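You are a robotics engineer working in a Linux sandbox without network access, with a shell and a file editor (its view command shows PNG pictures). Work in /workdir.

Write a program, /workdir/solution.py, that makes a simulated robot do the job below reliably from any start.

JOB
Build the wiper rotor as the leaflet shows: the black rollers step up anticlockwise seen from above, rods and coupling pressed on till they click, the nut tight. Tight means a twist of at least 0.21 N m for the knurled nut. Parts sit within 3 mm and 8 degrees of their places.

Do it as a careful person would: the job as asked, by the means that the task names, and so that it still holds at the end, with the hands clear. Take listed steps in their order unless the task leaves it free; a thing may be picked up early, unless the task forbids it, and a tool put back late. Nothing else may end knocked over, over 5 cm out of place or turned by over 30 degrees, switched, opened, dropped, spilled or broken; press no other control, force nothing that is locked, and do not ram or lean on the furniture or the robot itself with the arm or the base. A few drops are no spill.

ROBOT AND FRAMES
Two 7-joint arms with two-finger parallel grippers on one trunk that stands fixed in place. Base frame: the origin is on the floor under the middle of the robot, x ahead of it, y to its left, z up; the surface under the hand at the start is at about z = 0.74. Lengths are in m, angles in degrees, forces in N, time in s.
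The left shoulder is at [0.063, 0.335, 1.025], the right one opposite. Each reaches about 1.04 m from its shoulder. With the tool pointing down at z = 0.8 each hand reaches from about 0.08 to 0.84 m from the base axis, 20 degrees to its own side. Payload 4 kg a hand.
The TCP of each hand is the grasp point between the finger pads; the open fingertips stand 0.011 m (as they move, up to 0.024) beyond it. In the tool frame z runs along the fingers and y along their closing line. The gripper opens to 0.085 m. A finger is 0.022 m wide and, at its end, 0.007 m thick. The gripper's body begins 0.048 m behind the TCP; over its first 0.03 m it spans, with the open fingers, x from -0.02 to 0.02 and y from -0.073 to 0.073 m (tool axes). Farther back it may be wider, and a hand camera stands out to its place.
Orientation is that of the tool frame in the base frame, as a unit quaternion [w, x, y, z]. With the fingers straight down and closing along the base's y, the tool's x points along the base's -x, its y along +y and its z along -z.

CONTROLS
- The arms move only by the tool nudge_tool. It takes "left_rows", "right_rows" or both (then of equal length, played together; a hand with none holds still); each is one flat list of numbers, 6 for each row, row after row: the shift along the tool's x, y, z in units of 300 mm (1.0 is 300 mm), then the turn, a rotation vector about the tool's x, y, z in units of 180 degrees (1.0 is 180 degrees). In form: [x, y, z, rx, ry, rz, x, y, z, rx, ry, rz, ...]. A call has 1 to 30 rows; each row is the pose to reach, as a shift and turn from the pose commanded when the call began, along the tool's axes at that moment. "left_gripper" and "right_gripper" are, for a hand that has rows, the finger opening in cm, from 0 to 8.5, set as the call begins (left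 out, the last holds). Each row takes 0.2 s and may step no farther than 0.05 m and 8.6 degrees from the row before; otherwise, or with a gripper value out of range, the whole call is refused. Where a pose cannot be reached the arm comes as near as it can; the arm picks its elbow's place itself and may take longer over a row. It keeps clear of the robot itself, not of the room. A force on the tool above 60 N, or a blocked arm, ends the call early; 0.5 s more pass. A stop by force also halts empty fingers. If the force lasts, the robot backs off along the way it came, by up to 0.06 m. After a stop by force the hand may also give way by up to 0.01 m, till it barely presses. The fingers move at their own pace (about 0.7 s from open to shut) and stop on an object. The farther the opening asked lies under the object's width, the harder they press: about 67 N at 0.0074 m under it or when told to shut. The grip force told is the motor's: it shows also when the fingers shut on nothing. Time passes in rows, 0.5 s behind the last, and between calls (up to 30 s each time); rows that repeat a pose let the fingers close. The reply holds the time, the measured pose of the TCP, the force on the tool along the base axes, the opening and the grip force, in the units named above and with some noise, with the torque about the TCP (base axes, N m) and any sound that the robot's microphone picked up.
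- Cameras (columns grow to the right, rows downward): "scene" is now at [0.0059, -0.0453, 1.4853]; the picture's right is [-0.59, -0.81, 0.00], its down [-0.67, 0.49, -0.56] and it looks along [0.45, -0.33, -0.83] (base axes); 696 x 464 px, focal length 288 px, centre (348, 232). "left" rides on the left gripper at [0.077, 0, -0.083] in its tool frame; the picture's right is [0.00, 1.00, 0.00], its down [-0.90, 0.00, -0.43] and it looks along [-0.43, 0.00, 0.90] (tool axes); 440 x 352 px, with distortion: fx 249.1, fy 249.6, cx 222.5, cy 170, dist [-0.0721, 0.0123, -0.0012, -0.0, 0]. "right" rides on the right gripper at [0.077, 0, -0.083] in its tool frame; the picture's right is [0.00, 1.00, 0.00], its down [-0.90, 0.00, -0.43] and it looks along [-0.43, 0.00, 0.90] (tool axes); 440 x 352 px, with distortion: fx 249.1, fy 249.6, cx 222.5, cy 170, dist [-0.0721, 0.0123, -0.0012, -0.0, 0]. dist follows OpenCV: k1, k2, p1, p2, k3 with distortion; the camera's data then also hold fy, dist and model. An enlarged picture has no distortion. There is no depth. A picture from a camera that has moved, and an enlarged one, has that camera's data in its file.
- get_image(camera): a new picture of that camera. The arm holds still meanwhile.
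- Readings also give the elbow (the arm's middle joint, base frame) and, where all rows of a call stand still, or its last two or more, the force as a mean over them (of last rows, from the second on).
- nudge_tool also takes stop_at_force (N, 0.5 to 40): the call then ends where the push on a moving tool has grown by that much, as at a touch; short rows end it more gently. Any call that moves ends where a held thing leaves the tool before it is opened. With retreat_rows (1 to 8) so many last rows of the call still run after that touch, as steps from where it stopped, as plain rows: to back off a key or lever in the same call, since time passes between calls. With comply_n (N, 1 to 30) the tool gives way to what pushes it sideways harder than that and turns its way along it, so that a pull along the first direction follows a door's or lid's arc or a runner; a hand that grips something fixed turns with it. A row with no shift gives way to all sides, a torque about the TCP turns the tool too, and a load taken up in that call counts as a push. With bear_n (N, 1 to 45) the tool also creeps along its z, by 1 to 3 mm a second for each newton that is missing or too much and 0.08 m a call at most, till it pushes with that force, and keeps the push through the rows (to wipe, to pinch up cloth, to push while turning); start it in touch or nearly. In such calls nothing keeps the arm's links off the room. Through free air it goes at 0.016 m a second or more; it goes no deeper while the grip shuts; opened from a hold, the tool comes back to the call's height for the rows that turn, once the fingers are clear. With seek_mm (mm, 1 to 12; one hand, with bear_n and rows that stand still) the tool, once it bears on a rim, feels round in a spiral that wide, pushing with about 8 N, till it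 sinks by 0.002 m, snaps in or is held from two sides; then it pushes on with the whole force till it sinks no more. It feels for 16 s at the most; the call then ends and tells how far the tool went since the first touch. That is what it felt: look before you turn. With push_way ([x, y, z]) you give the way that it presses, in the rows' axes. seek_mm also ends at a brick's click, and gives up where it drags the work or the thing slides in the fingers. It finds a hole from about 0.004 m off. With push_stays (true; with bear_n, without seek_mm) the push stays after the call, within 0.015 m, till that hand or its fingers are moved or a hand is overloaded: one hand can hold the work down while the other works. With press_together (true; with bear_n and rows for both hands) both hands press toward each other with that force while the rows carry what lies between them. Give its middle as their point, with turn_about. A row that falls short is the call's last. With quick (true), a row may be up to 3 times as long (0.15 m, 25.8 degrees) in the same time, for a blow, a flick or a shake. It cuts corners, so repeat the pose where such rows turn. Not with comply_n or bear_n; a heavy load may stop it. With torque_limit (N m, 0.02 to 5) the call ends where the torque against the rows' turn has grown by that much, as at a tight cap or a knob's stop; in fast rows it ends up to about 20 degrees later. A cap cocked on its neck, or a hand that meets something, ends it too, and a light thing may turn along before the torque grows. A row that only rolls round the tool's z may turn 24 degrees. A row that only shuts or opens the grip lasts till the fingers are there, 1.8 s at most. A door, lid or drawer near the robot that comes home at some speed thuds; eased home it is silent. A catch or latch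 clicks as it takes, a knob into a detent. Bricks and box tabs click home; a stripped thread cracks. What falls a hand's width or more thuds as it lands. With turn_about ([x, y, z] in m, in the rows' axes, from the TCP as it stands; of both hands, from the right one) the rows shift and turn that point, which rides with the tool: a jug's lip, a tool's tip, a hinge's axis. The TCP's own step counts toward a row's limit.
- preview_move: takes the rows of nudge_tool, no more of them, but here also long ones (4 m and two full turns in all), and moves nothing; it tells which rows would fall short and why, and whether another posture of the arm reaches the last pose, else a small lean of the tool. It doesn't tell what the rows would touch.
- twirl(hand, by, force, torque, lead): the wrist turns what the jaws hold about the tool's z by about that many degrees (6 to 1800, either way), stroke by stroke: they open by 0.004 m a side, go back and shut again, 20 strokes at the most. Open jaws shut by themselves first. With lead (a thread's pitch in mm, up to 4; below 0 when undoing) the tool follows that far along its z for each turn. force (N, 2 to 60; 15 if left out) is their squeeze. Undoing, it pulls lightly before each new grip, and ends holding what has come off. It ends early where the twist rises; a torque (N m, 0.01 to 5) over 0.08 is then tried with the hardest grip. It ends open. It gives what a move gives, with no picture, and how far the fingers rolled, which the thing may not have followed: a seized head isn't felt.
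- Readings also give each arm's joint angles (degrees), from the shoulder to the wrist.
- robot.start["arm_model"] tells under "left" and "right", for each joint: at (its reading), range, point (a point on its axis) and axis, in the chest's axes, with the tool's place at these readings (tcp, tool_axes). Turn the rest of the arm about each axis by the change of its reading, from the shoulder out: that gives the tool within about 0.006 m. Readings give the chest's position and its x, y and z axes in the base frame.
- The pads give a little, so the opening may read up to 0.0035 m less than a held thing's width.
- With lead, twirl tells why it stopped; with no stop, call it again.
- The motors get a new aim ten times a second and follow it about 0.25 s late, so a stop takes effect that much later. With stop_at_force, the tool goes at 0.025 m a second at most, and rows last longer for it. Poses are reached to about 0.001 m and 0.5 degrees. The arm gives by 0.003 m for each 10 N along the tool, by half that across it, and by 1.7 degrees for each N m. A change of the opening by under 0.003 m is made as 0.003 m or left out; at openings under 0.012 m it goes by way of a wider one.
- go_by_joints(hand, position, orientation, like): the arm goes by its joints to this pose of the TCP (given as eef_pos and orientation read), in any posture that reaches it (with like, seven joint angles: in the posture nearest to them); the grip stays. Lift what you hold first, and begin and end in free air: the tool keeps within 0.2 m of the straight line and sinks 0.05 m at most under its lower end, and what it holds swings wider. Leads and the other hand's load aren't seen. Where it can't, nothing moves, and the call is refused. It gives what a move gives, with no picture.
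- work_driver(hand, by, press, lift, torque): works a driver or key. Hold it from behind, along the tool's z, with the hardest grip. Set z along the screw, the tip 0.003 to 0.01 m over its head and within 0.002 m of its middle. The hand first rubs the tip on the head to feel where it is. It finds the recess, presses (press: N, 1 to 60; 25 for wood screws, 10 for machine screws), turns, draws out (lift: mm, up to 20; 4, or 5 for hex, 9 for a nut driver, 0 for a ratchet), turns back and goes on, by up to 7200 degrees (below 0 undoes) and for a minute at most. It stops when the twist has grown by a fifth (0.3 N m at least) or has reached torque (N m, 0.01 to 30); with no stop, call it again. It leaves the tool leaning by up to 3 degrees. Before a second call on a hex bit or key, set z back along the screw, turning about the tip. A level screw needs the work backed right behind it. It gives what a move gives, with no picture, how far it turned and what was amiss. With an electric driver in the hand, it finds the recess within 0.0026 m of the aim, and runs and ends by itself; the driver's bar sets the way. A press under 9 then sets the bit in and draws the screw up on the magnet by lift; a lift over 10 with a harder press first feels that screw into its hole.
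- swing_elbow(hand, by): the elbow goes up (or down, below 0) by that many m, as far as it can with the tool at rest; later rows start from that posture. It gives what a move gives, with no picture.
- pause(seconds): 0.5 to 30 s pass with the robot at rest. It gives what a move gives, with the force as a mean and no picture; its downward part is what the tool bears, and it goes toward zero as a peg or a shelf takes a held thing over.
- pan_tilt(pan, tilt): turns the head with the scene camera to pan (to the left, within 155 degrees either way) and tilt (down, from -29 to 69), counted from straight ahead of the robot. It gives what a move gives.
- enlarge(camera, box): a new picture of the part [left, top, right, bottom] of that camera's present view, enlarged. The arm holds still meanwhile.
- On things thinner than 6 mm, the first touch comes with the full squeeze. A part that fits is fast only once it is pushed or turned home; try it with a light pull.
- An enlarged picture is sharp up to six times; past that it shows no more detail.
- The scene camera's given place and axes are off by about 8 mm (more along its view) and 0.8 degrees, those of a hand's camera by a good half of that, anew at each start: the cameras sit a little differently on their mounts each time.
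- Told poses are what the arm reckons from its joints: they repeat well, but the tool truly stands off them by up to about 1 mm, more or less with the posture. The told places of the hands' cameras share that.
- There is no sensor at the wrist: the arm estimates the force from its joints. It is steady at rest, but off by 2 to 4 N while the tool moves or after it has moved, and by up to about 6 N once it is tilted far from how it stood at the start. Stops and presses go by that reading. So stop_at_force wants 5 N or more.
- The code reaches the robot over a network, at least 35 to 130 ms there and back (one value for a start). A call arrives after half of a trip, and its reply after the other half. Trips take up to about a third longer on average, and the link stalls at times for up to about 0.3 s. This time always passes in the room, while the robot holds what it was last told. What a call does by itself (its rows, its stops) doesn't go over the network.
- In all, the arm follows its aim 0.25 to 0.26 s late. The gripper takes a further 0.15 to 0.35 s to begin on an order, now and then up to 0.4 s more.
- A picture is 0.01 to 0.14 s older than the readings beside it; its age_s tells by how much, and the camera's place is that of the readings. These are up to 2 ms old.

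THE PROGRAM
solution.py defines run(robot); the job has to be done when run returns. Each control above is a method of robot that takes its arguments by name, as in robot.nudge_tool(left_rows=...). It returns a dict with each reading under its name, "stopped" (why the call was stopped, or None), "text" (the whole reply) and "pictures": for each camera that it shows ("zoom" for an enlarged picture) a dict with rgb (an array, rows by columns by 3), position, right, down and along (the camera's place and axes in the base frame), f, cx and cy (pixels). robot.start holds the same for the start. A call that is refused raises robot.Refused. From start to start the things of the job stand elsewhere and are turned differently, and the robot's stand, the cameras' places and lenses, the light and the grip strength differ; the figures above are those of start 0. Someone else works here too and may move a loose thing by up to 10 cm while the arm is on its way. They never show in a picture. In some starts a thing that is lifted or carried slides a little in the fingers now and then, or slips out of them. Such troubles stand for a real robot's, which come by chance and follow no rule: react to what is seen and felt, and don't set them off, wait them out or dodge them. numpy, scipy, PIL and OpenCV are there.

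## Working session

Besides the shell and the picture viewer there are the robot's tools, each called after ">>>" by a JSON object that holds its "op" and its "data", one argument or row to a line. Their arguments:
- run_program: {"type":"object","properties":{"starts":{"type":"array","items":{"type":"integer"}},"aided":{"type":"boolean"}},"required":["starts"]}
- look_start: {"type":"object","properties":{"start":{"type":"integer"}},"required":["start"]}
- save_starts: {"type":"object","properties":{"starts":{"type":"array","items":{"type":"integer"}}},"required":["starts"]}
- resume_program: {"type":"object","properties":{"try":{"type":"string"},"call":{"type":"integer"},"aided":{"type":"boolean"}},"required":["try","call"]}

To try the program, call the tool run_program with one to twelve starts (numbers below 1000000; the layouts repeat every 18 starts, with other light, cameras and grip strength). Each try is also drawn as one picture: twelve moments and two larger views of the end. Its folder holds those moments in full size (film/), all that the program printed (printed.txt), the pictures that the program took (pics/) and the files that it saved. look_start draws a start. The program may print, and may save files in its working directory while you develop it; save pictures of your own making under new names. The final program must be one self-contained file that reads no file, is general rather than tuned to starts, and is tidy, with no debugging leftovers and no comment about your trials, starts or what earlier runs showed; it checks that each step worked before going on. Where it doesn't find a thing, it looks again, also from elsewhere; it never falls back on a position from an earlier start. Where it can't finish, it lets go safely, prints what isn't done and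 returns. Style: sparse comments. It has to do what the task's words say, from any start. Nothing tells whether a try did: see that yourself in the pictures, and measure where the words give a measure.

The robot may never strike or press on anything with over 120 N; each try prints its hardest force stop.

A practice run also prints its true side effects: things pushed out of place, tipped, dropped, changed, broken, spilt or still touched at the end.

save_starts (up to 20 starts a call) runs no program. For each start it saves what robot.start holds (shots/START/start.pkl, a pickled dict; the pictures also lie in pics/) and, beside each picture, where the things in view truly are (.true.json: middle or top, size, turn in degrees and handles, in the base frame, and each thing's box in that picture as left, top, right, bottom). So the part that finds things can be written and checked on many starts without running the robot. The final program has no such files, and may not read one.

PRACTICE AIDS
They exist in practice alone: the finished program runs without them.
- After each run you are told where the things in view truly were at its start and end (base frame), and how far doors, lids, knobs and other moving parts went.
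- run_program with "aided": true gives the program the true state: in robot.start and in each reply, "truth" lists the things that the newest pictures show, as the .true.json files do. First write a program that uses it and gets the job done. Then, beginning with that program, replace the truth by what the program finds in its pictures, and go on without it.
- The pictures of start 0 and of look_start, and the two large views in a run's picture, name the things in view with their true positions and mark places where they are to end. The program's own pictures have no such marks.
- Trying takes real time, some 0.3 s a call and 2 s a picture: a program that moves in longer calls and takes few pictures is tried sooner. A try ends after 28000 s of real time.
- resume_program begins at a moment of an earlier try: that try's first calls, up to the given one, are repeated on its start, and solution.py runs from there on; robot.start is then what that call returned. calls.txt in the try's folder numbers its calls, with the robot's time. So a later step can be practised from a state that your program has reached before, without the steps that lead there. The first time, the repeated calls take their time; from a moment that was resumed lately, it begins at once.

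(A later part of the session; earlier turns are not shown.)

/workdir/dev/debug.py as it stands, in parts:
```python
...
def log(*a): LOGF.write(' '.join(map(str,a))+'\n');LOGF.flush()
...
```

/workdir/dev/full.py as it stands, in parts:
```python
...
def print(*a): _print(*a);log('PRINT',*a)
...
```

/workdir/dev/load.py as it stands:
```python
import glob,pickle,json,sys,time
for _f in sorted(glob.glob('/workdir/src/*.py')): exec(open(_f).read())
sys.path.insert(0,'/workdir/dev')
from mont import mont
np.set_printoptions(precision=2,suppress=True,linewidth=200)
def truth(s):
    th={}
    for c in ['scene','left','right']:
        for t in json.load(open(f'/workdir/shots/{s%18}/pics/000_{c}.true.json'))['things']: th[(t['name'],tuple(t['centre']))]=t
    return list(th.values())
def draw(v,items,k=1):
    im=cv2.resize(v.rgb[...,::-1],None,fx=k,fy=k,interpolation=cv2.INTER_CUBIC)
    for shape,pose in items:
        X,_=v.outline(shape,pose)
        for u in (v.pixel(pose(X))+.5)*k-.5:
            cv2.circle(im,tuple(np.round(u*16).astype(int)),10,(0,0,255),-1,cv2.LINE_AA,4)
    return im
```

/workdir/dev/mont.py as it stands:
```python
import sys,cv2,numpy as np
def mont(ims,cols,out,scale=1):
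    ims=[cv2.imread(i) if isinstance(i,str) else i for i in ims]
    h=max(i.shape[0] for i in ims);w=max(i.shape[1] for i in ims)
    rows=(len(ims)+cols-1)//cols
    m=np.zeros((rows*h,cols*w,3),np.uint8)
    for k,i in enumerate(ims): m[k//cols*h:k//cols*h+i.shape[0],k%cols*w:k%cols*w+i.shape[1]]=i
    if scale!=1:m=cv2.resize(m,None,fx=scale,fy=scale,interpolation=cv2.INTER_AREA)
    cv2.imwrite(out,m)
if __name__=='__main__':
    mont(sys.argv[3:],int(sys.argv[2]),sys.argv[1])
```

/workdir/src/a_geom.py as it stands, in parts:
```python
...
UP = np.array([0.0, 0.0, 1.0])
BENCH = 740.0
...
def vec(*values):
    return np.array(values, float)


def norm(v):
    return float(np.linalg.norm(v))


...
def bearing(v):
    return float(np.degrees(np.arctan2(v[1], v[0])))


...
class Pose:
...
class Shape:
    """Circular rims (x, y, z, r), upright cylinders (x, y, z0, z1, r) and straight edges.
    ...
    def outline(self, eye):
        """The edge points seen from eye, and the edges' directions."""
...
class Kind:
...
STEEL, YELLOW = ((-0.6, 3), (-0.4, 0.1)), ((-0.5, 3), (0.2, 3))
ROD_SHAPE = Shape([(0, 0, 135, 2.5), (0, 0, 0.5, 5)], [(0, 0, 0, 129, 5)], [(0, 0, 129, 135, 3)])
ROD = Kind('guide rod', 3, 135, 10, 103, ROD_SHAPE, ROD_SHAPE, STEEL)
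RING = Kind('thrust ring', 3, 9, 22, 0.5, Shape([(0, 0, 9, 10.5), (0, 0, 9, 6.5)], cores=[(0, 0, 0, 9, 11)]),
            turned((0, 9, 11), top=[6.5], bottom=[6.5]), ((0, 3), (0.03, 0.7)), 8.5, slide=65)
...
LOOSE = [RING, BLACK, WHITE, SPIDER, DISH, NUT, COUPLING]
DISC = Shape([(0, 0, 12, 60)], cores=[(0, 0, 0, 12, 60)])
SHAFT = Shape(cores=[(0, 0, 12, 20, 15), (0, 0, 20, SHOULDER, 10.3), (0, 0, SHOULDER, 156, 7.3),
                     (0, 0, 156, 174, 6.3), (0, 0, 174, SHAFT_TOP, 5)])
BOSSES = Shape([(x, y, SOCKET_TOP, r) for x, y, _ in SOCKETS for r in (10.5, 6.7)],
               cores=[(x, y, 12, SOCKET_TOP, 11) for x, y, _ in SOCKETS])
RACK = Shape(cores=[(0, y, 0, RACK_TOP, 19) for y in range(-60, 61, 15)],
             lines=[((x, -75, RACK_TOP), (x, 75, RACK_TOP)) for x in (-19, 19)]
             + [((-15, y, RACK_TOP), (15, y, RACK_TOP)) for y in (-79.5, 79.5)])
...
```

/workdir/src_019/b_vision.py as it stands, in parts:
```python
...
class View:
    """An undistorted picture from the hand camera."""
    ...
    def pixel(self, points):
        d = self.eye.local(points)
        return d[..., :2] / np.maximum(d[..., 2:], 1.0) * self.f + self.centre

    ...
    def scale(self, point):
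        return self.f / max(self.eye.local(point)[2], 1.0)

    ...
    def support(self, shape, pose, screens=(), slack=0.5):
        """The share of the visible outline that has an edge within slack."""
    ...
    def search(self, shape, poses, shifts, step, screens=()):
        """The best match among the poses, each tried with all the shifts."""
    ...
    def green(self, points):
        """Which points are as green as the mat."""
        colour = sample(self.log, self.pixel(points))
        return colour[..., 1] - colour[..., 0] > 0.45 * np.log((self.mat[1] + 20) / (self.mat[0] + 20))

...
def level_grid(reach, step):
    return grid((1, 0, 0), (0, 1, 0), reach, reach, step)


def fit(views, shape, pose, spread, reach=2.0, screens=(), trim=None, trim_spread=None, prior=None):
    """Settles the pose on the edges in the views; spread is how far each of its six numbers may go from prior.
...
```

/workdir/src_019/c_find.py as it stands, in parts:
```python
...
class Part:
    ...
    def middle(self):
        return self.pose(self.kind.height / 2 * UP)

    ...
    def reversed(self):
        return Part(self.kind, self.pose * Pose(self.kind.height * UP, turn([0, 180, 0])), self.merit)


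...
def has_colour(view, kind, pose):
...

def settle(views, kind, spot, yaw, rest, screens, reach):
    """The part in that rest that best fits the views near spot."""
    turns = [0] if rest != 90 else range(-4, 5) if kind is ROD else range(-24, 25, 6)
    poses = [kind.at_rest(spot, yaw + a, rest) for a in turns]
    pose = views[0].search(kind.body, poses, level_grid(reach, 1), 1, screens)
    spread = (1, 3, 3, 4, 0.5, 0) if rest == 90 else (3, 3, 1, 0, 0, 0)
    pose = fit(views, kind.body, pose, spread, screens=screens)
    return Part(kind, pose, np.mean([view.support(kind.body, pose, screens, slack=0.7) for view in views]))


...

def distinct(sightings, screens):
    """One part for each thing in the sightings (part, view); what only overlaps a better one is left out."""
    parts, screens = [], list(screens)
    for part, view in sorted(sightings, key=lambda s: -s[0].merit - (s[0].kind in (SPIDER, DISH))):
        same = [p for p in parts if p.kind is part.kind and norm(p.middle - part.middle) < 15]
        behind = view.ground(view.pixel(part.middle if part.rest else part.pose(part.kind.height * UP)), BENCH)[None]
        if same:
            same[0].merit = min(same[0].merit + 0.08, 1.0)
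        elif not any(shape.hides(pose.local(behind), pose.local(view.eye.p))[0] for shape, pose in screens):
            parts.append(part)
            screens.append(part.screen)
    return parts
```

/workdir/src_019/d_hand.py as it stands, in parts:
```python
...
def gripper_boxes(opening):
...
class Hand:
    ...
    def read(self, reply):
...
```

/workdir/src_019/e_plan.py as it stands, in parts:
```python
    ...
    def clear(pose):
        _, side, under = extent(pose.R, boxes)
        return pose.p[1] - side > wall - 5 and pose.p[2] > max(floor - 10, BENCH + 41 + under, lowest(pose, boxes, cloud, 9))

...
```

```bash
cd /workdir; cat dev/e9.py; cat dev/mock.py; cat dev/mm.sh
```

```text
def lay_some(job, kinds):
    for kind in kinds:
        done=False
        for part in [p for p in job.parts if p.kind is kind and not p.rest]:
            cloud=job.cloud(without=part);opts=[]
            for tilt in ((30,35) if kind in(ROD,DISH) else (35,30,-45,-50)):
                for yaw in YAWS:
                    c,sh=job.crowding(grasp_pose(kind,part.pose.p,yaw,tilt,None if kind is ROD else 3),open_boxes(kind),cloud,55)
                    g=grasp_pose(kind,part.pose.p,yaw,tilt).inverse()*part.pose
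                    if c<np.inf and not sh and landings(kind,g,90): opts.append((c,yaw,tilt))
            if opts:
                log('== lay',kind.label,part.pose.p,min(opts))
                try:
                    job.pick(part,*min(opts)[1:]);job.put_down((90,));log('laid',job.parts[-1].middle,bearing(job.parts[-1].pose.R[:,2]))
                except (Trouble,GiveUp) as e:
                    print(kind.label,e)
                    if job.held: job.hand.grip(60);job.held=None
                break
        else: print('no grip',kind.label)
def run(robot):
    job=Job(robot)
    try:
        job.prepare()
        log('leaflet',job.rack.local(job.leaflet.p),job.leaflet.yaw)
        lay_some(job,[ROD,WHITE,BLACK,COUPLING,NUT,RING,DISH,ROD])
        n=len(VIEWS);job.survey(SCANS[0]+SCANS[1][:3]);log('survey',n,len(VIEWS))
        for part in [p for p in job.parts if p.rest]:
            k=0
            for roll,tilt in ((0,-25),(70,0),(-70,0),(0,0)):
                g=job.viewpoint(part.middle,210,roll,tilt)
                if g and k<2:
                    job.travel(g);job.hand.look(part.points,25);k+=1;log('close',part.kind.label,len(VIEWS)-1)
        pickle.dump([(p.kind.label,p.pose.p,p.pose.R) for p in job.parts]+[(n,getattr(job,n).p,getattr(job,n).R) for n in('rotor','rack','leaflet')],open('state.pkl','wb'))
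    except Exception: print(traceback.format_exc()[-800:])
    dump()
"""Offline stand-in for the robot: kinematics, crude contacts and a ray-cast picture. usage: mock.py start [solution] [fault...]"""
import sys,os,pickle,json,runpy,time
import numpy as np, cv2
G={}
for f in ('a_geom','b_vision','d_hand','e_plan'): exec(open(f'/workdir/src/{f}.py').read(),G)
globals().update({k:v for k,v in G.items() if not k.startswith('__')})
THREAD_RUN=11
STEELC,BRASS=(150,150,152),(190,160,70)
TUBES={ROD:[(0,0,0,129,5,0,STEELC),(0,0,129,130.5,4.5,0,STEELC),(0,0,130.5,132,3.8,0,STEELC),(0,0,132,133.5,3.1,0,STEELC),(0,0,133.5,135,2.5,0,(200,200,200))],RING:[(0,0,0,9,10.7,6.3,(190,135,75))],BLACK:[(0,0,0,20,12.8,7.3,(25,25,27))],
 WHITE:[(0,0,0,36,12.8,7.3,(225,225,228))],DISH:[(0,0,0,12,27,24.4,STEELC),(0,0,0,3,25,7,(110,110,112)),(0,0,0,14,12,7.25,STEELC)],
 NUT:[(0,0,0,17,15.6,6.25,BRASS)],COUPLING:[(0,0,0,22,16.7,5.3,(220,130,40)),(0,0,15,22,6,0,(220,130,40))],
 SPIDER:[(0,0,0,20,14.5,7.25,STEELC)]+[(s[0],s[1],0,8,11,5.6,STEELC) for s in SOCKETS]}
ROTOR=[(0,0,0,12,60,0,(120,120,124))]+[(x,y,12,20,10.6,6.7,(175,175,178)) for x,y,_ in SOCKETS]+[(x,y,a,b,r-.3,0,STEELC) for x,y,a,b,r in SHAFT.cores]
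class Thing:
    def __init__(s,kind,pose): s.kind,s.pose,s.on=kind,pose,False
def cast(eye,D,things,boxes):
    n=len(D);T=(BENCH-eye[2])/np.minimum(D[:,2],-1e-3);C=np.tile(vec(55,88,68),(n,1))
    def put(i,t,ok,col,N):
        ok=ok&(t>1)&(t<T[i]);j=i[ok];T[j]=t[ok];C[j]=vec(*col)*(0.55+0.45*np.clip(N[ok]@vec(.3,.3,.9),-.5,1))[:,None]
    Dn=D/np.linalg.norm(D,axis=1)[:,None]
    def near(c,r):
        v=c-eye;return np.nonzero(v@v-(Dn@v)**2<r*r)[0]
    for tubes,P in things:
        for x,y,z0,z1,r,ri,col in tubes:
            i=near(P((x,y,(z0+z1)/2)),np.hypot(r,(z1-z0)/2)+1)
            if not len(i): continue
            o=P.local(eye)-(x,y,0);d=D[i]@P.R
            for z,sg in((z1,1),(z0,-1)):
                t=(z-o[2])/(d[:,2]+1e-12);q=np.hypot(*(o[:2]+t[:,None]*d[:,:2]).T)
                put(i,t,(q<r)&(q>=ri),col,np.tile(sg*P.R[:,2],(len(i),1)))
            for rr,sg in((r,-1),(ri,1)):
                if not rr: continue
                a=(d[:,:2]**2).sum(1)+1e-12;b=d[:,:2]@o[:2];disc=b*b-a*(o[:2]@o[:2]-rr*rr)
                t=(-b+sg*np.sqrt(np.maximum(disc,0)))/a;p=o+t[:,None]*d
                put(i,t,(disc>0)&(p[:,2]>z0)&(p[:,2]<z1),vec(*col)*(1 if sg<0 else .6),(-sg*p*(1,1,0)/rr)@P.R.T)
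    for lo,hi,P,col in boxes:
        lo,hi=vec(*lo),vec(*hi);i=near(P((lo+hi)/2),norm(hi-lo)/2+1)
        if not len(i): continue
        o=P.local(eye);d=D[i]@P.R+1e-12;a,b=(lo-o)/d,(hi-o)/d;m=np.minimum(a,b);t=m.max(1)
        put(i,t,t<np.maximum(a,b).min(1),col,(-np.eye(3)[m.argmax(1)]*np.sign(d))@P.R.T)
    return C
class Robot:
    class Refused(Exception): pass
    def __init__(s,start,faults):
        s.start=pickle.load(open(f'/workdir/shots/{start%18}/start.pkl','rb'));s.rng=np.random.default_rng(start);s.faults=faults
        th={}
        for c in ['scene','left','right']:
            for t in json.load(open(f'/workdir/shots/{start%18}/pics/000_{c}.true.json'))['things']: th[(t['name'],tuple(t['centre']))]=t
        K={'thrust ring':RING,'short roller':BLACK,'long roller':WHITE,'top spider':SPIDER,'distributor dish':DISH};s.things=[];rods=[]
        for t in th.values():
            p=vec(1000*t['centre'][0],1000*t['centre'][1],BENCH);yaw=[v for k,v in t.items() if 'turn' in k or 'yaw' in k][0]
            if t['name']=='rotor shaft': s.rotor=upright(p,yaw-90)
            elif t['name']=='guide rod': rods.append(p)
            elif t['name'] in K: s.things.append(Thing(K[t['name']],upright(p,yaw)))
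        s.rack=upright(min(rods,key=lambda p:p[1])-(0,60,0));s.leaf=s.rack*upright((50,-45,0));s.things+=[Thing(ROD,upright(s.rack(q))) for q in RACK_SLOTS]
        for k in LOOSE:
            while sum(t.kind is k for t in s.things)<k.count:
                p=s.rack((s.rng.uniform(-400,0),s.rng.uniform(-200,330),0))
                if min(norm(p-t.pose.p)-30*(t.kind is SPIDER) for t in s.things)>62 and norm(p-s.rotor.p)>100: s.things.append(Thing(k,upright(p)))
        s.tool={};s.w={'left':85,'right':85};s.t=0;s.held=None;s.F=0;s.tq=0;s.calls=0;s.pics=0;s.trim=np.r_[s.rng.normal(0,2.5,3),s.rng.normal(0,.3,3)];s.picks=0;s.carry=0;s.sunk=0
        s.C=Chain(s.start,'right');s.q=vec(*s.start['right_joint angles']);s.hits=set()
        for h in s.w: w,x,y,z=s.start[h+'_orientation'];s.tool[h]=Pose(1000*vec(*s.start[h+'_eef_pos']),Rotation.from_quat([x,y,z,w]).as_matrix())
    def reply(s,stopped=None,heard=''):
        r=dict(stopped=stopped,text=heard,clock=s.t,pictures={});s.calls+=1
        for h,T in s.tool.items():
            x,y,z,w=Rotation.from_matrix(T.R).as_quat()
            r.update({h+'_eef_pos':list(T.p/1000),h+'_orientation':[w,x,y,z],h+'_opening':s.w[h]/1000,h+'_force':[0,0,s.F],h+'_ft_torque':[0,0,s.tq+s.rng.normal(0,.12)],h+'_joint angles':list(s.q),h+'_elbow':[0]*3,h+'_grasp_force':50})
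        return r
    def floor(s,t,free=False):
        q=s.rotor.local(t.pose.p);r=np.hypot(*q[:2]);k=t.kind
        if r>60 or t.pose.lean>20: return BENCH
        below=[o for o in s.things if o is not t and o.on and norm((o.pose.p-t.pose.p)[:2])<4 and o.kind is not ROD]
        if r<2.5: z=max([BENCH+SHOULDER]+[o.pose.p[2]+o.kind.height for o in below]);return z+(max(0,getattr(t,'run',THREAD_RUN)) if k is NUT else 4 if k is COUPLING else 0)
        if min(norm((q-c)[:2]) for c in SOCKETS)<2.5: return BENCH+ROD_FOOT if k is ROD else max([BENCH+20]+[o.pose.p[2]+o.kind.height for o in below])
        return BENCH+12
    def lay(s,t,p,yaw,lean=90):
        on=norm((p-s.rotor.p)[:2])<60
        t.pose=t.kind.at_rest(vec(p[0],p[1],BENCH+12*on),yaw,0 if lean==180 and not t.kind.keyed else lean)
    def grip(s,w):
        T=s.tool['right']
        if s.held and w>s.held.kind.width:
            t=s.held;s.held=None;s.F=s.tq=s.sunk=0;z=s.floor(t);t.on=z>BENCH+12 or z==BENCH+ROD_FOOT
            cone=np.degrees(np.arctan2(t.kind.width,t.kind.height));ln=t.pose.lean
            if ln>max(cone,5): s.lay(t,t.pose((0,0,t.kind.height/2)),bearing(t.pose.R[:,2]),180 if ln>180-cone else 90)
            elif ln>4 and not t.on: t.pose=upright((*t.pose((0,0,t.kind.height/2))[:2],BENCH),0)
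            else:
                if not t.on and t.pose.p[2]-z>4: print('MOCK drop',t.kind.label,t.pose.p[2]-z)
                xy=min([s.rotor.p]+[s.rotor(c) for c in SOCKETS],key=lambda c:norm((c-t.pose.p)[:2]))[:2] if t.on else t.pose.p[:2]
                t.pose=upright((*xy,z),t.pose.yaw)
        if not s.held:
            for t in s.things:
                a=T.local(t.pose(np.linspace(0,t.kind.height,30)[:,None]*UP));a=a[(abs(a[:,0])<12)&(a[:,2]>-16)&(a[:,2]<tip_reach(t.kind.width)+2)&(abs(a[:,1])<s.w['right']/2)]
                if len(a) and w<t.kind.width:
                    t.pose=t.pose.shifted(-a[0,1]*T.R[:,1])
                    if t.pose.lean>45 and not t.kind.keyed and (T.R.T@t.pose.R[:,2])[2]>0: t.pose=t.pose*Pose(t.kind.height*UP,turn([0,180,0]))
                    s.held,s.g=t,T.inverse()*t.pose;s.carry=0;s.picks+=not t.on;break
        s.w['right']=s.held.kind.width-1.5 if s.held else w
    def nudge_tool(s,left_rows=None,right_rows=None,left_gripper=None,right_gripper=None,stop_at_force=None,quick=False,torque_limit=None,bear_n=None,push_way=None,seek_mm=None):
        if bear_n:
            s.F=bear_n;s.sunk=bear_n/1.2*bool(s.held);s.t+=1.4;return s.reply(None,'heard: snap' if bear_n>(20 if not s.held else 13) else '')
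        h='left' if left_rows else 'right';rows=np.array(left_rows or right_rows).reshape(-1,6);assert 1<=len(rows)<=30
        O=s.tool[h].shifted(-s.sunk*UP*(h=='right'));P=[O]+[O*Pose(300*r[:3],turn(180*r[3:])) for r in rows]
        for a,b in zip(P,P[1:]):
            v=turn_of(a.R.T@b.R);lim=3 if quick else 1
            if norm(b.p-a.p)>50*lim or norm(v)>(24 if norm(v[:2])<.01 else 8.6*lim): print('MOCK refused',norm(b.p-a.p),v);raise s.Refused('row')
        s.t+=.2*len(rows)+.6
        if h=='left':
            s.tool[h]=P[-1];return s.reply()
        if right_gripper is not None: s.grip(10*right_gripper)
        heard='';F0=s.F;tq0=s.tq
        for a,b in zip(P,P[1:]):
            sp=posture(b)
            if sp[0]>734 or abs(sp[2])>175 or sp[1]>120: print('MOCK posture',np.round(sp),b.p.round())
            n=1+int(max(norm(b.p-a.p)/(.5 if stop_at_force else 50),norm(turn_of(a.R.T@b.R))/3*bool(torque_limit)))
            for k in range(1,n+1):
                T=Pose(a.p+(b.p-a.p)*k/n,a.R@turn(turn_of(a.R.T@b.R)*k/n));t=s.held
                if t:
                    yaw=t.pose.yaw;t.pose=T*s.g;s.carry+=norm((T.p-s.tool[h].p)[:2])
                    if t.kind is NUT and t.on:
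                        t.run=getattr(t,'run',THREAD_RUN)+wrap(t.pose.yaw-yaw)*THREAD_PITCH/360;over=-t.run*360/THREAD_PITCH-35
                        if over>0:
                            t.run+=over*THREAD_PITCH/360
                            if 'weak' not in s.faults:
                                M=upright(s.rotor.p,-over)*Pose(-s.rotor.p);s.rotor=M*s.rotor
                                for o in s.things:
                                    if o.on and o is not t: o.pose=M*o.pose
                        s.tq=min(max(0,-t.run*360/THREAD_PITCH*.009),max(0,s.tq-.1*wrap(t.pose.yaw-yaw)))
                    s.sunk=max(0,s.floor(t)-t.pose(t.kind.hull)[:,2].min());s.F=1.2*s.sunk;T=T.shifted(s.sunk*UP);t.pose=T*s.g
                    if t.kind in(ROD,COUPLING) and s.F>11 and F0<=11 and s.floor(t)>BENCH: heard='heard: snap'
                    if s.slips(): s.tool[h]=T;return s.reply('the held thing left the tool','heard: thud')
                s.tool[h]=T
                if k==n: s.track(T)
                if stop_at_force and s.F-F0>stop_at_force: return s.reply('force',heard)
                if torque_limit and s.tq-tq0>torque_limit: return s.reply('torque',heard)
        return s.reply(None,heard)
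    def pause(s,seconds): s.t+=seconds;return s.reply()
    def track(s,G):
        for _ in range(3):
            T,P,A=s.C.forward(s.q);e=np.r_[(G.p-T.p)/1000,np.radians(turn_of(G.R@T.R.T))]
            s.q=s.q+np.degrees(np.linalg.pinv(np.vstack([np.cross(A,T.p-P).T/1000,A.T]),1e-3)@e)
        s.watch(G,P)
    def watch(s,T,P):
        def once(*a):
            if a[0] not in s.hits: print('MOCK',*a,'t',round(s.t))
            s.hits.add(a[0])
        if (abs(s.q)>[175,126,175,145,175,117,175]).any(): once('limit',s.q.round())
        if P[3,1]-62<s.rack.p[1]-250: once('elbow at wall',P[3].round())
        B=gripper_boxes(s.w['right'])
        if T.p[1]-extent(T.R,B)[1]<s.rack.p[1]-250: once('hand at wall',T.p.round())
        if T.p[2]-extent(T.R,B)[2]<BENCH-1: once('hand in mat',T.p.round())
        for name,X in [(t.kind.label,t.pose(t.kind.hull)) for t in s.things if t is not s.held]+[('furniture',np.vstack([s.rack(RACK.tops()),s.leaf(LEAFLET)])),('shaft',s.rotor((DISC+SHAFT).tops()))]:
            q=T.local(X)[:,None]
            if ((q>B[:,0]+1.5)&(q<B[:,1]-1.5)).all(-1).any(): once('touch '+name,T.p.round())
    def go_by_joints(s,hand,position,orientation,like):
        w,x,y,z=orientation;G=Pose(1000*vec(*position),Rotation.from_quat([x,y,z,w]).as_matrix());q0,q1=s.q,vec(*like)
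        E=s.C.forward(q1)[0]
        if norm(E.p-G.p)>3 or norm(turn_of(E.R.T@G.R))>1 or (abs(q1)>[175,126,175,145,175,117,175]).any(): print('MOCK jump refused',G.p.round(),q1.round(),norm(E.p-G.p));raise s.Refused('joints')
        s.t+=.8+abs(q1-q0).max()/20;s.jumps=getattr(s,'jumps',0)+1
        for s.q in np.linspace(q0,q1,12)[1:]:
            T,P,_=s.C.forward(s.q);s.watch(T,P);s.carry+=norm((T.p-s.tool[hand].p)[:2]);s.tool[hand]=T
            if s.held:
                s.held.pose=T*s.g
                if s.slips(): return s.reply('the held thing left the tool','heard: thud')
        s.tool[hand]=G
        if s.held: s.held.pose=G*s.g
        return s.reply()
    def slips(s):
        t=s.held
        for f in s.faults:
            if f==f'drop{s.picks}' and s.carry>60:
                s.faults=[g for g in s.faults if g!=f];s.held=None;s.w['right']=0;s.lay(t,t.pose.p+np.r_[s.rng.normal(0,15,2),0],s.rng.uniform(0,360),180 if 'flip' in s.faults else 90);print('MOCK slip',t.kind.label,t.pose.p.round())
                return True
    def enlarge(s,camera,box):
        l,t,r,b=box;k=min(440/(r-l),352/(b-t));W,H=int(round((r-l)*k)),int(round((b-t)*k));f=LENS_F*k*.95;c=((LENS_CENTRE-(l,t))*k-(W/2,H/2))*.95+(W/2,H/2)
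        T=s.tool['right'];told=T*MOUNT;E=told.varied(s.trim);u,v=np.meshgrid(np.arange(W)+.5,np.arange(H)+.5)
        D=np.stack([(u-c[0])/f,(v-c[1])/f,1+0*u],-1).reshape(-1,3)@E.R.T
        boxes=[((-19,-79.5,0),(19,79.5,30),s.rack,(200,200,205)),((0,0,0),(1,420,300),s.leaf*Pose(R=turn([0,27.5,0])),(235,230,225))]+[(a,b,T,(40,40,42)) for a,b in gripper_boxes(s.w['right'])[7:]]
        for t in s.things:
            if t.kind is SPIDER: boxes+=[((12,-5.5,0),(35,5.5,8),t.pose*upright((0,0,0),120*j),STEELC) for j in range(3)]
        C=cast(E.p,D,[(TUBES[t.kind],t.pose) for t in s.things]+[(ROTOR,s.rotor)],boxes).reshape(H,W,3)
        rgb=np.clip(cv2.GaussianBlur(C,(0,0),.9)+s.rng.normal(0,1.5,C.shape),0,255).astype(np.uint8);s.pics+=1;s.t+=.2
        return dict(pictures=dict(zoom=dict(rgb=rgb,position=told.p/1000,right=told.R[:,0],down=told.R[:,1],along=told.R[:,2],f=f,cx=c[0],cy=c[1])))
if __name__=='__main__':
    st=int(sys.argv[1]);d=f'/workdir/mock/{st}';os.system(f'rm -rf {d};mkdir -p {d};cp /workdir/solution.py {d}');os.chdir(d);t0=time.time()
    R=Robot(st,sys.argv[2:]);runpy.run_path('solution.py')['run'](R)
    print('MOCK end',st,'on',sum(t.on for t in R.things),'/',len(R.things),'t %.0f jumps %d calls %d pics %d real %.0f'%(R.t,R.jumps,R.calls,R.pics,time.time()-t0))
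#!/bin/bash
# mm.sh "start [faults]" ... : runs the mock two at a time
export OMP_NUM_THREADS=1 OPENBLAS_NUM_THREADS=1; cd /workdir
printf '%s\n' "$@" | xargs -P2 -I{} bash -c 'python dev/mock.py {} 2>&1 | cut -c1-170 | uniq -c | tail -${N:-12}'
```

```bash
cd /workdir; python - <<'E'
import re
p='src/c_find.py';s=open(p).read()
a=s.index('def distinct(')
s=s[:a]+'''def evidence(views, part, screens):
    """How many more of the part's edge points are seen in the views than missed."""
    return sum(len(view.outline(*part.screen, screens)[0]) * (2 * view.support(*part.screen, screens, slack=0.7) - 1)
               for view in views)


def identify(views, part, screens):
    """The part as it rests about there, or None."""
    kind, spot, yaw = part.kind, vec(*part.middle[:2], BENCH), bearing(part.pose.R[:, 2])
    ways = [(yaw, 90)] if kind is ROD else [(0, 0), (0, 180)][:1 + kind.keyed] + [(a, 90) for a in (0, 45, 90, 135)]
    found = [settle(views, kind, spot, *way, screens, 14) for way in ways]
    found += [refine(views, p.reversed(), screens) for p in found if p.rest == 90 and kind.keyed]
    best = max(found, key=lambda p: evidence(views, p, screens))
    return best if best.merit > 0.55 and any(has_colour(view, kind, best.pose) for view in views) else None


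'''+s[a:]
s=s.replace('''    pose = views[0].search(kind.body, poses, level_grid(reach, 1), 1, screens)
    spread = (1, 3, 3, 4, 0.5, 0) if rest == 90 else (3, 3, 1, 0, 0, 0)
    pose = fit(views, kind.body, pose, spread, screens=screens)
    return Part(kind, pose, np.mean([view.support(kind.body, pose, screens, slack=0.7) for view in views]))
''','''    starts = [view.search(kind.body, poses, level_grid(reach, 1), 1, screens) for view in views]
    return max((refine(views, Part(kind, pose), screens) for pose in starts), key=lambda part: part.merit)
''')
s=s.replace('''def settle(views''','''def refine(views, part, screens):
    body = part.kind.body
    pose = fit(views, body, part.pose, (1, 3, 3, 4, 0.5, 0) if part.rest == 90 else (3, 3, 1, 0, 0, 0), screens=screens)
    return Part(part.kind, pose, np.mean([view.support(body, pose, screens, slack=0.7) for view in views]))


def settle(views''')
s=s.replace('''    return sum(len(view.outline(*part.screen, screens)[0]) * (2 * view.support(*part.screen, screens, slack=0.7) - 1)
               for view in views)''','''    body, pose = part.kind.body, part.pose
    return sum(len(view.outline(body, pose, screens)[0]) * (2 * view.support(body, pose, screens, slack=0.7) - 1) for view in views)''')
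open(p,'w').write(s)
E
cat > dev/t9.py <<'E'
exec(open('/workdir/dev/load.py').read())
import re
K={k.label:k for k in LOOSE+[ROD]};ims=[]
_ev=evidence;EV=[]
def evidence(v,p,s):
    e=_ev(v,p,s);EV.append('%d/%d:%.0f(%.2f)'%(p.rest,bearing(p.pose.R[:,2]),e,p.merit));return e
for s in [2,12,11]:
    d=f'runs/019_start{s}';V=pickle.load(open(d+'/views.pkl','rb'));L=open(d+'/log.txt').read();S=pickle.load(open(d+'/state.pkl','rb'))
    P={n:Pose(p,R) for n,p,R in S[-3:]};parts=[Part(K[n],Pose(p,R)) for n,p,R in S[:-3]]
    cl=re.findall(r'^close (.*) (\d+)$',L,re.M);ly=[p for p in parts if p.rest]
    for j in range(0,len(cl),2):
        part=[p for p in ly if p.kind.label==cl[j][0]][0];ly.remove(part)
        views=[View(V[int(c[1])][1],V[int(c[1])][2]) for c in cl[j:j+2]]
        for v,c in zip(views,cl[j:j+2]): v.boxes=np.delete(gripper_boxes(V[int(c[1])][3]),range(1,7),0)
        scr=[(DISC+BOSSES+SHAFT,P['rotor']),(RACK,P['rack'])]+[p.screen for p in parts if p is not part];EV.clear();t=time.time()
        f=identify(views,part,scr)
        print(s,part.kind.label[:6],part.middle.round(),round(bearing(part.pose.R[:,2])),'->',f and (f.rest,f.middle.round(1),round(bearing(f.pose.R[:,2])),round(f.pose.lean)),' '.join(sorted(set(EV),key=lambda e:-float(e.split(':')[1].split('(')[0]))[:4]),round(time.time()-t))
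        for v in views: ims.append(cv2.resize(draw(v,[(f.kind.body,f.pose)] if f else []),(330,264)))
for i,im in enumerate(ims): cv2.imwrite(f'/tmp/i{i:02d}.png',im)
E
rm -f /tmp/i??.png; python dev/t9.py; python dev/mont.py /tmp/m.png 6 /tmp/i??.png
```

```text
2 guide  [607. 105. 745.] 160 -> (90, array([605.7, 104.6, 744.4]), 160, 90) 90/159:191(0.85) 90/-20:146(0.78) 0
2 white  [487.  14. 753.] 119 -> (90, array([484.5,  12.2, 753. ]), 118, 90) 90/118:197(0.96) 90/28:28(0.54) 90/28:26(0.53) 0/-111:-58(0.37) 1
2 black  [456. 105. 753.] -40 -> (90, array([454.6, 103.7, 752.4]), 140, 90) 90/140:187(0.92) 90/50:63(0.64) 90/66:32(0.57) 90/-27:30(0.57) 1
2 coupli [ 575. -405.  757.] 80 -> (90, array([ 578.3, -400.1,  756.5]), 79, 90) 90/78:209(0.96) 90/79:205(0.96) 90/-100:178(0.89) 0/-15:12(0.54) 1
2 knurle [ 515. -315.  756.] 100 -> (90, array([ 517.7, -315. ,  755. ]), 99, 91) 90/99:310(0.94) 180/-51:40(0.57) 90/20:28(0.54) 0/0:22(0.56) 2
2 thrust [397. -15. 751.] 120 -> (90, array([395.9, -14.3, 751.2]), 122, 90) 90/121:198(0.94) 90/121:196(0.94) 0/-34:44(0.65) 90/13:-27(0.43) 1
2 distri [ 486. -224.  767.] 100 -> (90, array([ 483.3, -225.5,  767.3]), 99, 90) 90/99:395(0.87) 90/-80:246(0.80) 90/109:-63(0.43) 180/160:-64(0.39) 3
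2 guide  [ 606. -316.  745.] 120 -> (90, array([ 605.7, -315.3,  744.1]), 120, 90) 90/119:135(0.74) 90/-60:124(0.74) 0
12 guide  [488.   8. 745.] 120 -> (90, array([488.9,   8.3, 744.5]), 120, 90) 90/119:157(0.79) 90/-60:103(0.70) 0
12 distri [ 516. -472.  767.] 60 -> (90, array([ 515.4, -473.5,  766.4]), 60, 90) 90/59:435(0.89) 90/61:200(0.68) 90/-117:94(0.61) 90/-25:72(0.57) 3
12 guide  [428. -83. 745.] 100 -> (90, array([429. , -82. , 744.6]), 100, 90) 90/99:141(0.76) 90/-80:83(0.66) 0
11 guide  [ 553. -135.  745.] 99 -> (90, array([ 551.8, -134.6,  744.5]), 100, 90) 90/99:199(0.87) 90/-80:143(0.78) 0
11 white  [373. 106. 753.] 140 -> (90, array([373.7, 105.1, 753.3]), 140, 90) 90/139:204(0.96) 90/-30:14(0.51) 90/49:11(0.53) 0/36:-52(0.37) 1
11 black  [ 463. -135.  753.] 119 -> (90, array([ 462.4, -133.5,  753.6]), 120, 90) 90/120:214(0.93) 90/28:74(0.66) 90/27:73(0.66) 0/93:24(0.56) 1
11 thrust [553. 106. 751.] 160 -> None 0/66:26(0.59) 90/33:-25(0.44) 90/15:-49(0.40) 90/111:-86(0.29) 1
11 distri [ 373. -225.  767.] 80 -> (90, array([ 371.3, -225.5,  767.1]), 80, 89) 90/80:329(0.85) 90/-99:273(0.79) 90/-105:-16(0.48) 90/70:-95(0.38) 2
```

View /tmp/m.png

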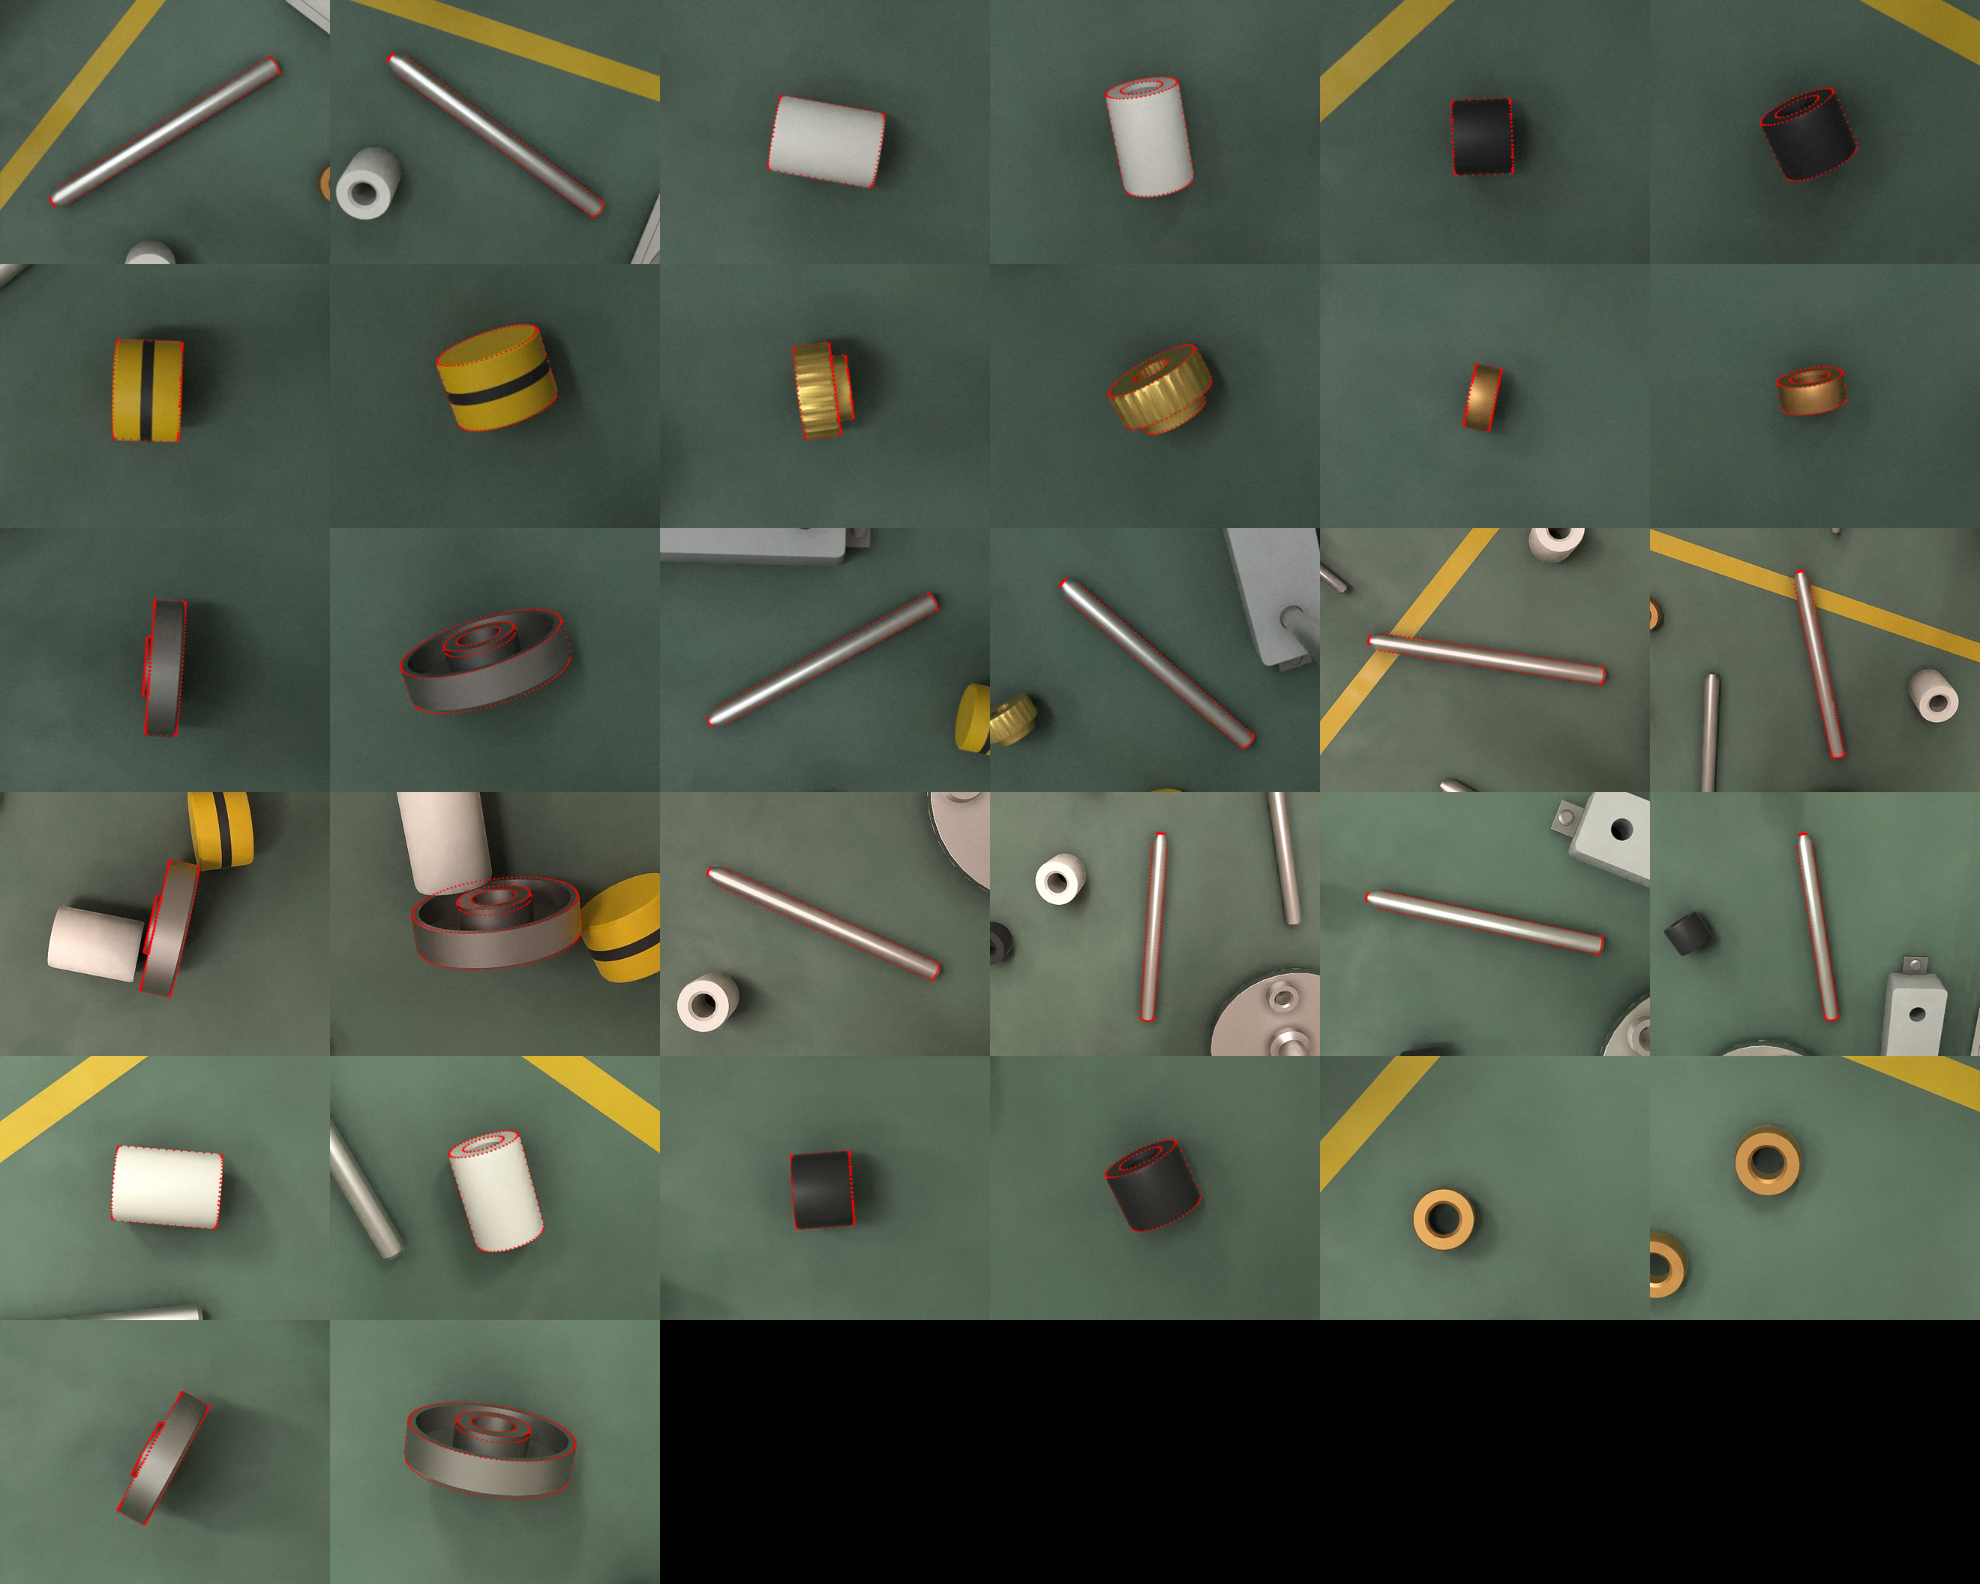

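```bash
cd /workdir; python - <<'E'
p='src/a_geom.py';s=open(p).read()
s=s.replace('''ROD_SHAPE = Shape([(0, 0, 135, 2.5), (0, 0, 0.5, 5)], [(0, 0, 0, 129, 5)], [(0, 0, 129, 135, 3)])
ROD = Kind('guide rod', 3, 135, 10, 103, ROD_SHAPE, ROD_SHAPE, STEEL)
''','''ROD_ENDS = [(0, 0, z, z + 2, r) for z, r in ((1, 5), (3, 5), (5, 5), (129, 4.6), (131, 3.75), (133, 2.9))]
ROD = Kind('guide rod', 3, 135, 10, 103, Shape([(0, 0, 135, 2.5), (0, 0, 0.5, 5)], [(0, 0, 0, 129, 5)], [(0, 0, 129, 135, 3)]),
           Shape([(0, 0, 135, 2.5), (0, 0, 0, 4)], [(0, 0, 7, 129, 5)] + ROD_ENDS), STEEL)
''')
open(p,'w').write(s)
p='src/c_find.py';s=open(p).read()
s=s.replace("settle(views, kind, spot, *way, screens, 14)","settle(views, kind, spot, *way, screens, 20)")
open(p,'w').write(s)
E
python dev/t9.py | grep -E "guide|thrust"; python - <<'E'
import glob,numpy as np
W=[]
for f in glob.glob('/workdir/runs/01[789]*/joints.npy'):
    J=np.load(f)
    if J.ndim<2: continue
    w=J[:,:3]-309.5*J[:,3:12].reshape(-1,3,3)[:,:,2];w=w[12:]
    print(f[14:26],'wrist x min',w[w[:,0].argmin()].round(),'y max',w[w[:,1].argmax()].round(),'y min',w[w[:,1].argmin()].round(),'z min',w[w[:,2].argmin()].round())
E
grep -B3 -A3 "fell short" runs/019_start*/log.txt | cut -c1-200 | head -40
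```

```text
2 guide  [607. 105. 745.] 160 -> (90, array([605.8, 104.6, 744.5]), 160, 90) 90/159:207(0.83) 90/-20:180(0.79) 1
2 thrust [397. -15. 751.] 120 -> (90, array([395.9, -14.3, 751.2]), 122, 90) 90/121:198(0.94) 90/121:196(0.94) 0/-34:44(0.65) 90/13:-27(0.43) 2
2 guide  [ 606. -316.  745.] 120 -> (90, array([ 605.7, -315.4,  744.3]), 120, 90) 90/119:129(0.70) 90/-60:114(0.68) 1
12 guide  [488.   8. 745.] 120 -> (90, array([488.9,   8.4, 744.6]), 120, 90) 90/119:164(0.76) 90/-60:125(0.70) 1
12 guide  [428. -83. 745.] 100 -> (90, array([429. , -82. , 744.6]), 100, 90) 90/99:146(0.73) 90/-80:101(0.66) 1
11 guide  [ 553. -135.  745.] 99 -> (90, array([ 551.8, -134.8,  744.6]), 100, 90) 90/99:212(0.84) 90/-79:151(0.74) 1
11 thrust [553. 106. 751.] 160 -> (0, array([535.4, 107.6, 744.7]), -6, 0) 0/-5:144(0.99) 90/15:-49(0.40) 90/78:-54(0.35) 90/110:-62(0.35) 2
018_start7/j wrist x min [ 251.   57. 1097.] y max [ 364.  109. 1124.] y min [ 545. -369. 1121.] z min [ 408.  -65. 1048.]
017_start0/j wrist x min [ 275. -169. 1427.] y max [ 317.   81. 1122.] y min [ 421. -450. 1229.] z min [ 680.  -77. 1049.]
017_start15/ wrist x min [ 267.   66. 1134.] y max [ 534.  106. 1087.] y min [ 466. -414. 1125.] z min [ 698. -268. 1028.]
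019_start2/j wrist x min [ 256.  138. 1061.] y max [353. 253. 947.] y min [ 581. -394. 1266.] z min [437.  55. 927.]
018_start4/j wrist x min [ 255.   30. 1426.] y max [ 608.   88. 1116.] y min [ 726. -355. 1221.] z min [ 629.   50. 1049.]
017_start4/j wrist x min [ 276. -172. 1427.] y max [ 277. -169. 1427.] y min [ 724. -355. 1176.] z min [ 692. -240. 1175.]
018_start0/j wrist x min [ 292.  -18. 1133.] y max [ 489.  116. 1137.] y min [ 414. -450. 1176.] z min [ 309. -337. 1027.]
018_start10/ wrist x min [ 276. -171. 1426.] y max [ 504.  175. 1252.] y min [ 653. -322. 1115.] z min [ 635.   44. 1049.]
017_start6/j wrist x min [ 336.  137. 1114.] y max [ 454.  162. 1199.] y min [ 440. -398. 1096.] z min [ 556.   93. 1029.]
017_start1/j wrist x min [ 276. -170. 1427.] y max [ 663.  -58. 1274.] y min [ 706. -296. 1172.] z min [ 609. -293. 1130.]
018_start1/j wrist x min [ 355.  -16. 1122.] y max [ 541.  144. 1077.] y min [ 647. -345. 1234.] z min [ 542.  143. 1030.]
018_start9/j wrist x min [ 275. -172. 1427.] y max [ 591.  135. 1109.] y min [ 452. -469. 1097.] z min [ 501.   89. 1050.]
017_start3/j wrist x min [ 276. -170. 1426.] y max [ 556.  127. 1132.] y min [ 698. -417. 1094.] z min [ 621.   65. 1049.]
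019_start11/ wrist x min [  59.  232. 1070.] y max [162. 283. 968.] y min [ 451. -382. 1063.] z min [294. 201. 940.]
019_start12/ wrist x min [ 255.   29. 1427.] y max [ 332.  280. 1048.] y min [ 710. -472. 1179.] z min [ 660. -226.  925.]
runs/019_start11/log.txt-play<travel<put_down t=294.3 [270.6 110.3 878.5] F [-2.1 -1.3  1.3] w 10.0 g 58 
runs/019_start11/log.txt-play<travel<put_down t=295.2 [270.8 110.  878.7] F [-1.8 -1.2  1.2] w 10.0 g 58 
runs/019_start11/log.txt-play<go<travel t=296.0 [270.8 110.1 878.7] F [-1.9 -1.3  1.2] w 10.0 g 58 
runs/019_start11/log.txt:PRINT guide rod the hand fell short of its goal
runs/019_start11/log.txt-play<grip<lay_some t=297.9 [270.3 110.3 879. ] F [-2.4 -1.8  1.7] w 60.0 g 0  heard: thud
runs/019_start11/log.txt-play<go<travel t=299.2 [270.3 110.3 879. ] F [-2.4 -1.7  1.5] w 84.8 g 0 
runs/019_start11/log.txt-jump<travel<survey t=305.1 [ 319.9 -169.8 1119.7] F [-2.4  0.7  0.5] w 84.8 g 0  [ 35  -6  -1  99   5  80 -37]
```

```bash
cd /workdir; cat > dev/t10.py <<'E'
exec(open('/workdir/dev/load.py').read())
import re
K={k.label:k for k in LOOSE+[ROD]};n=0
for s in [2,12,11]:
    d=f'runs/019_start{s}';V=pickle.load(open(d+'/views.pkl','rb'));L=open(d+'/log.txt').read();S=pickle.load(open(d+'/state.pkl','rb'))
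    parts=[Part(K[n_],Pose(p,R)) for n_,p,R in S[:-3]]
    cl=re.findall(r'^close (.*) (\d+)$',L,re.M);ly=[p for p in parts if p.rest]
    for j in range(0,len(cl),2):
        part=[p for p in ly if p.kind.label==cl[j][0]][0];ly.remove(part)
        if part.kind is not ROD: continue
        views=[View(V[int(c[1])][1],V[int(c[1])][2]) for c in cl[j:j+2]]
        f=identify(views,part,[])
        for v in views:
            im=draw(v,[(ROD.body,f.pose)],6);row=[]
            for z in (3,132):
                u=(v.pixel(f.pose(z*UP))*6).astype(int);row.append(im[max(0,u[1]-110):u[1]+110,max(0,u[0]-110):u[0]+110])
                cv2.imwrite(f'/tmp/i{n:02d}.png',cv2.resize(row[-1],(220,220)));n+=1
            out=[]
            for z in (3,132,2,133):
                c=f.pose(z*UP);side=np.cross(f.pose.R[:,2],v.eye.p-c);side/=norm(side)
                t=np.arange(-8,8.01,.25)[:,None]
                g=[(~v.green((c+dz*f.pose.R[:,2]+t*side)[None])).sum()*.25 for dz in (-.5,0,.5)]
                out.append(np.mean(g))
            print(s,np.round(out,1),round(v.scale(f.middle),1))
E
rm -f /tmp/i??.png; python dev/t10.py; python dev/mont.py /tmp/m.png 8 /tmp/i??.png
```

```text
2 [9.  8.  8.8 7.2] 2.6
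2 [9.2 7.7 9.4 6.9] 2.6
2 [9.1 7.7 9.  6.8] 2.5
2 [9.5 7.2 9.4 6.4] 2.4
12 [13.4 11.2 13.6  8.6] 2.3
12 [13.1 12.1 12.9 11.2] 1.9
12 [10.5  9.6 10.5  8.4] 2.4
12 [10.8  8.9 10.7  8.2] 1.9
11 [9.6 8.  9.5 7.2] 2.4
11 [9.7 7.8 9.3 6.8] 1.9
```

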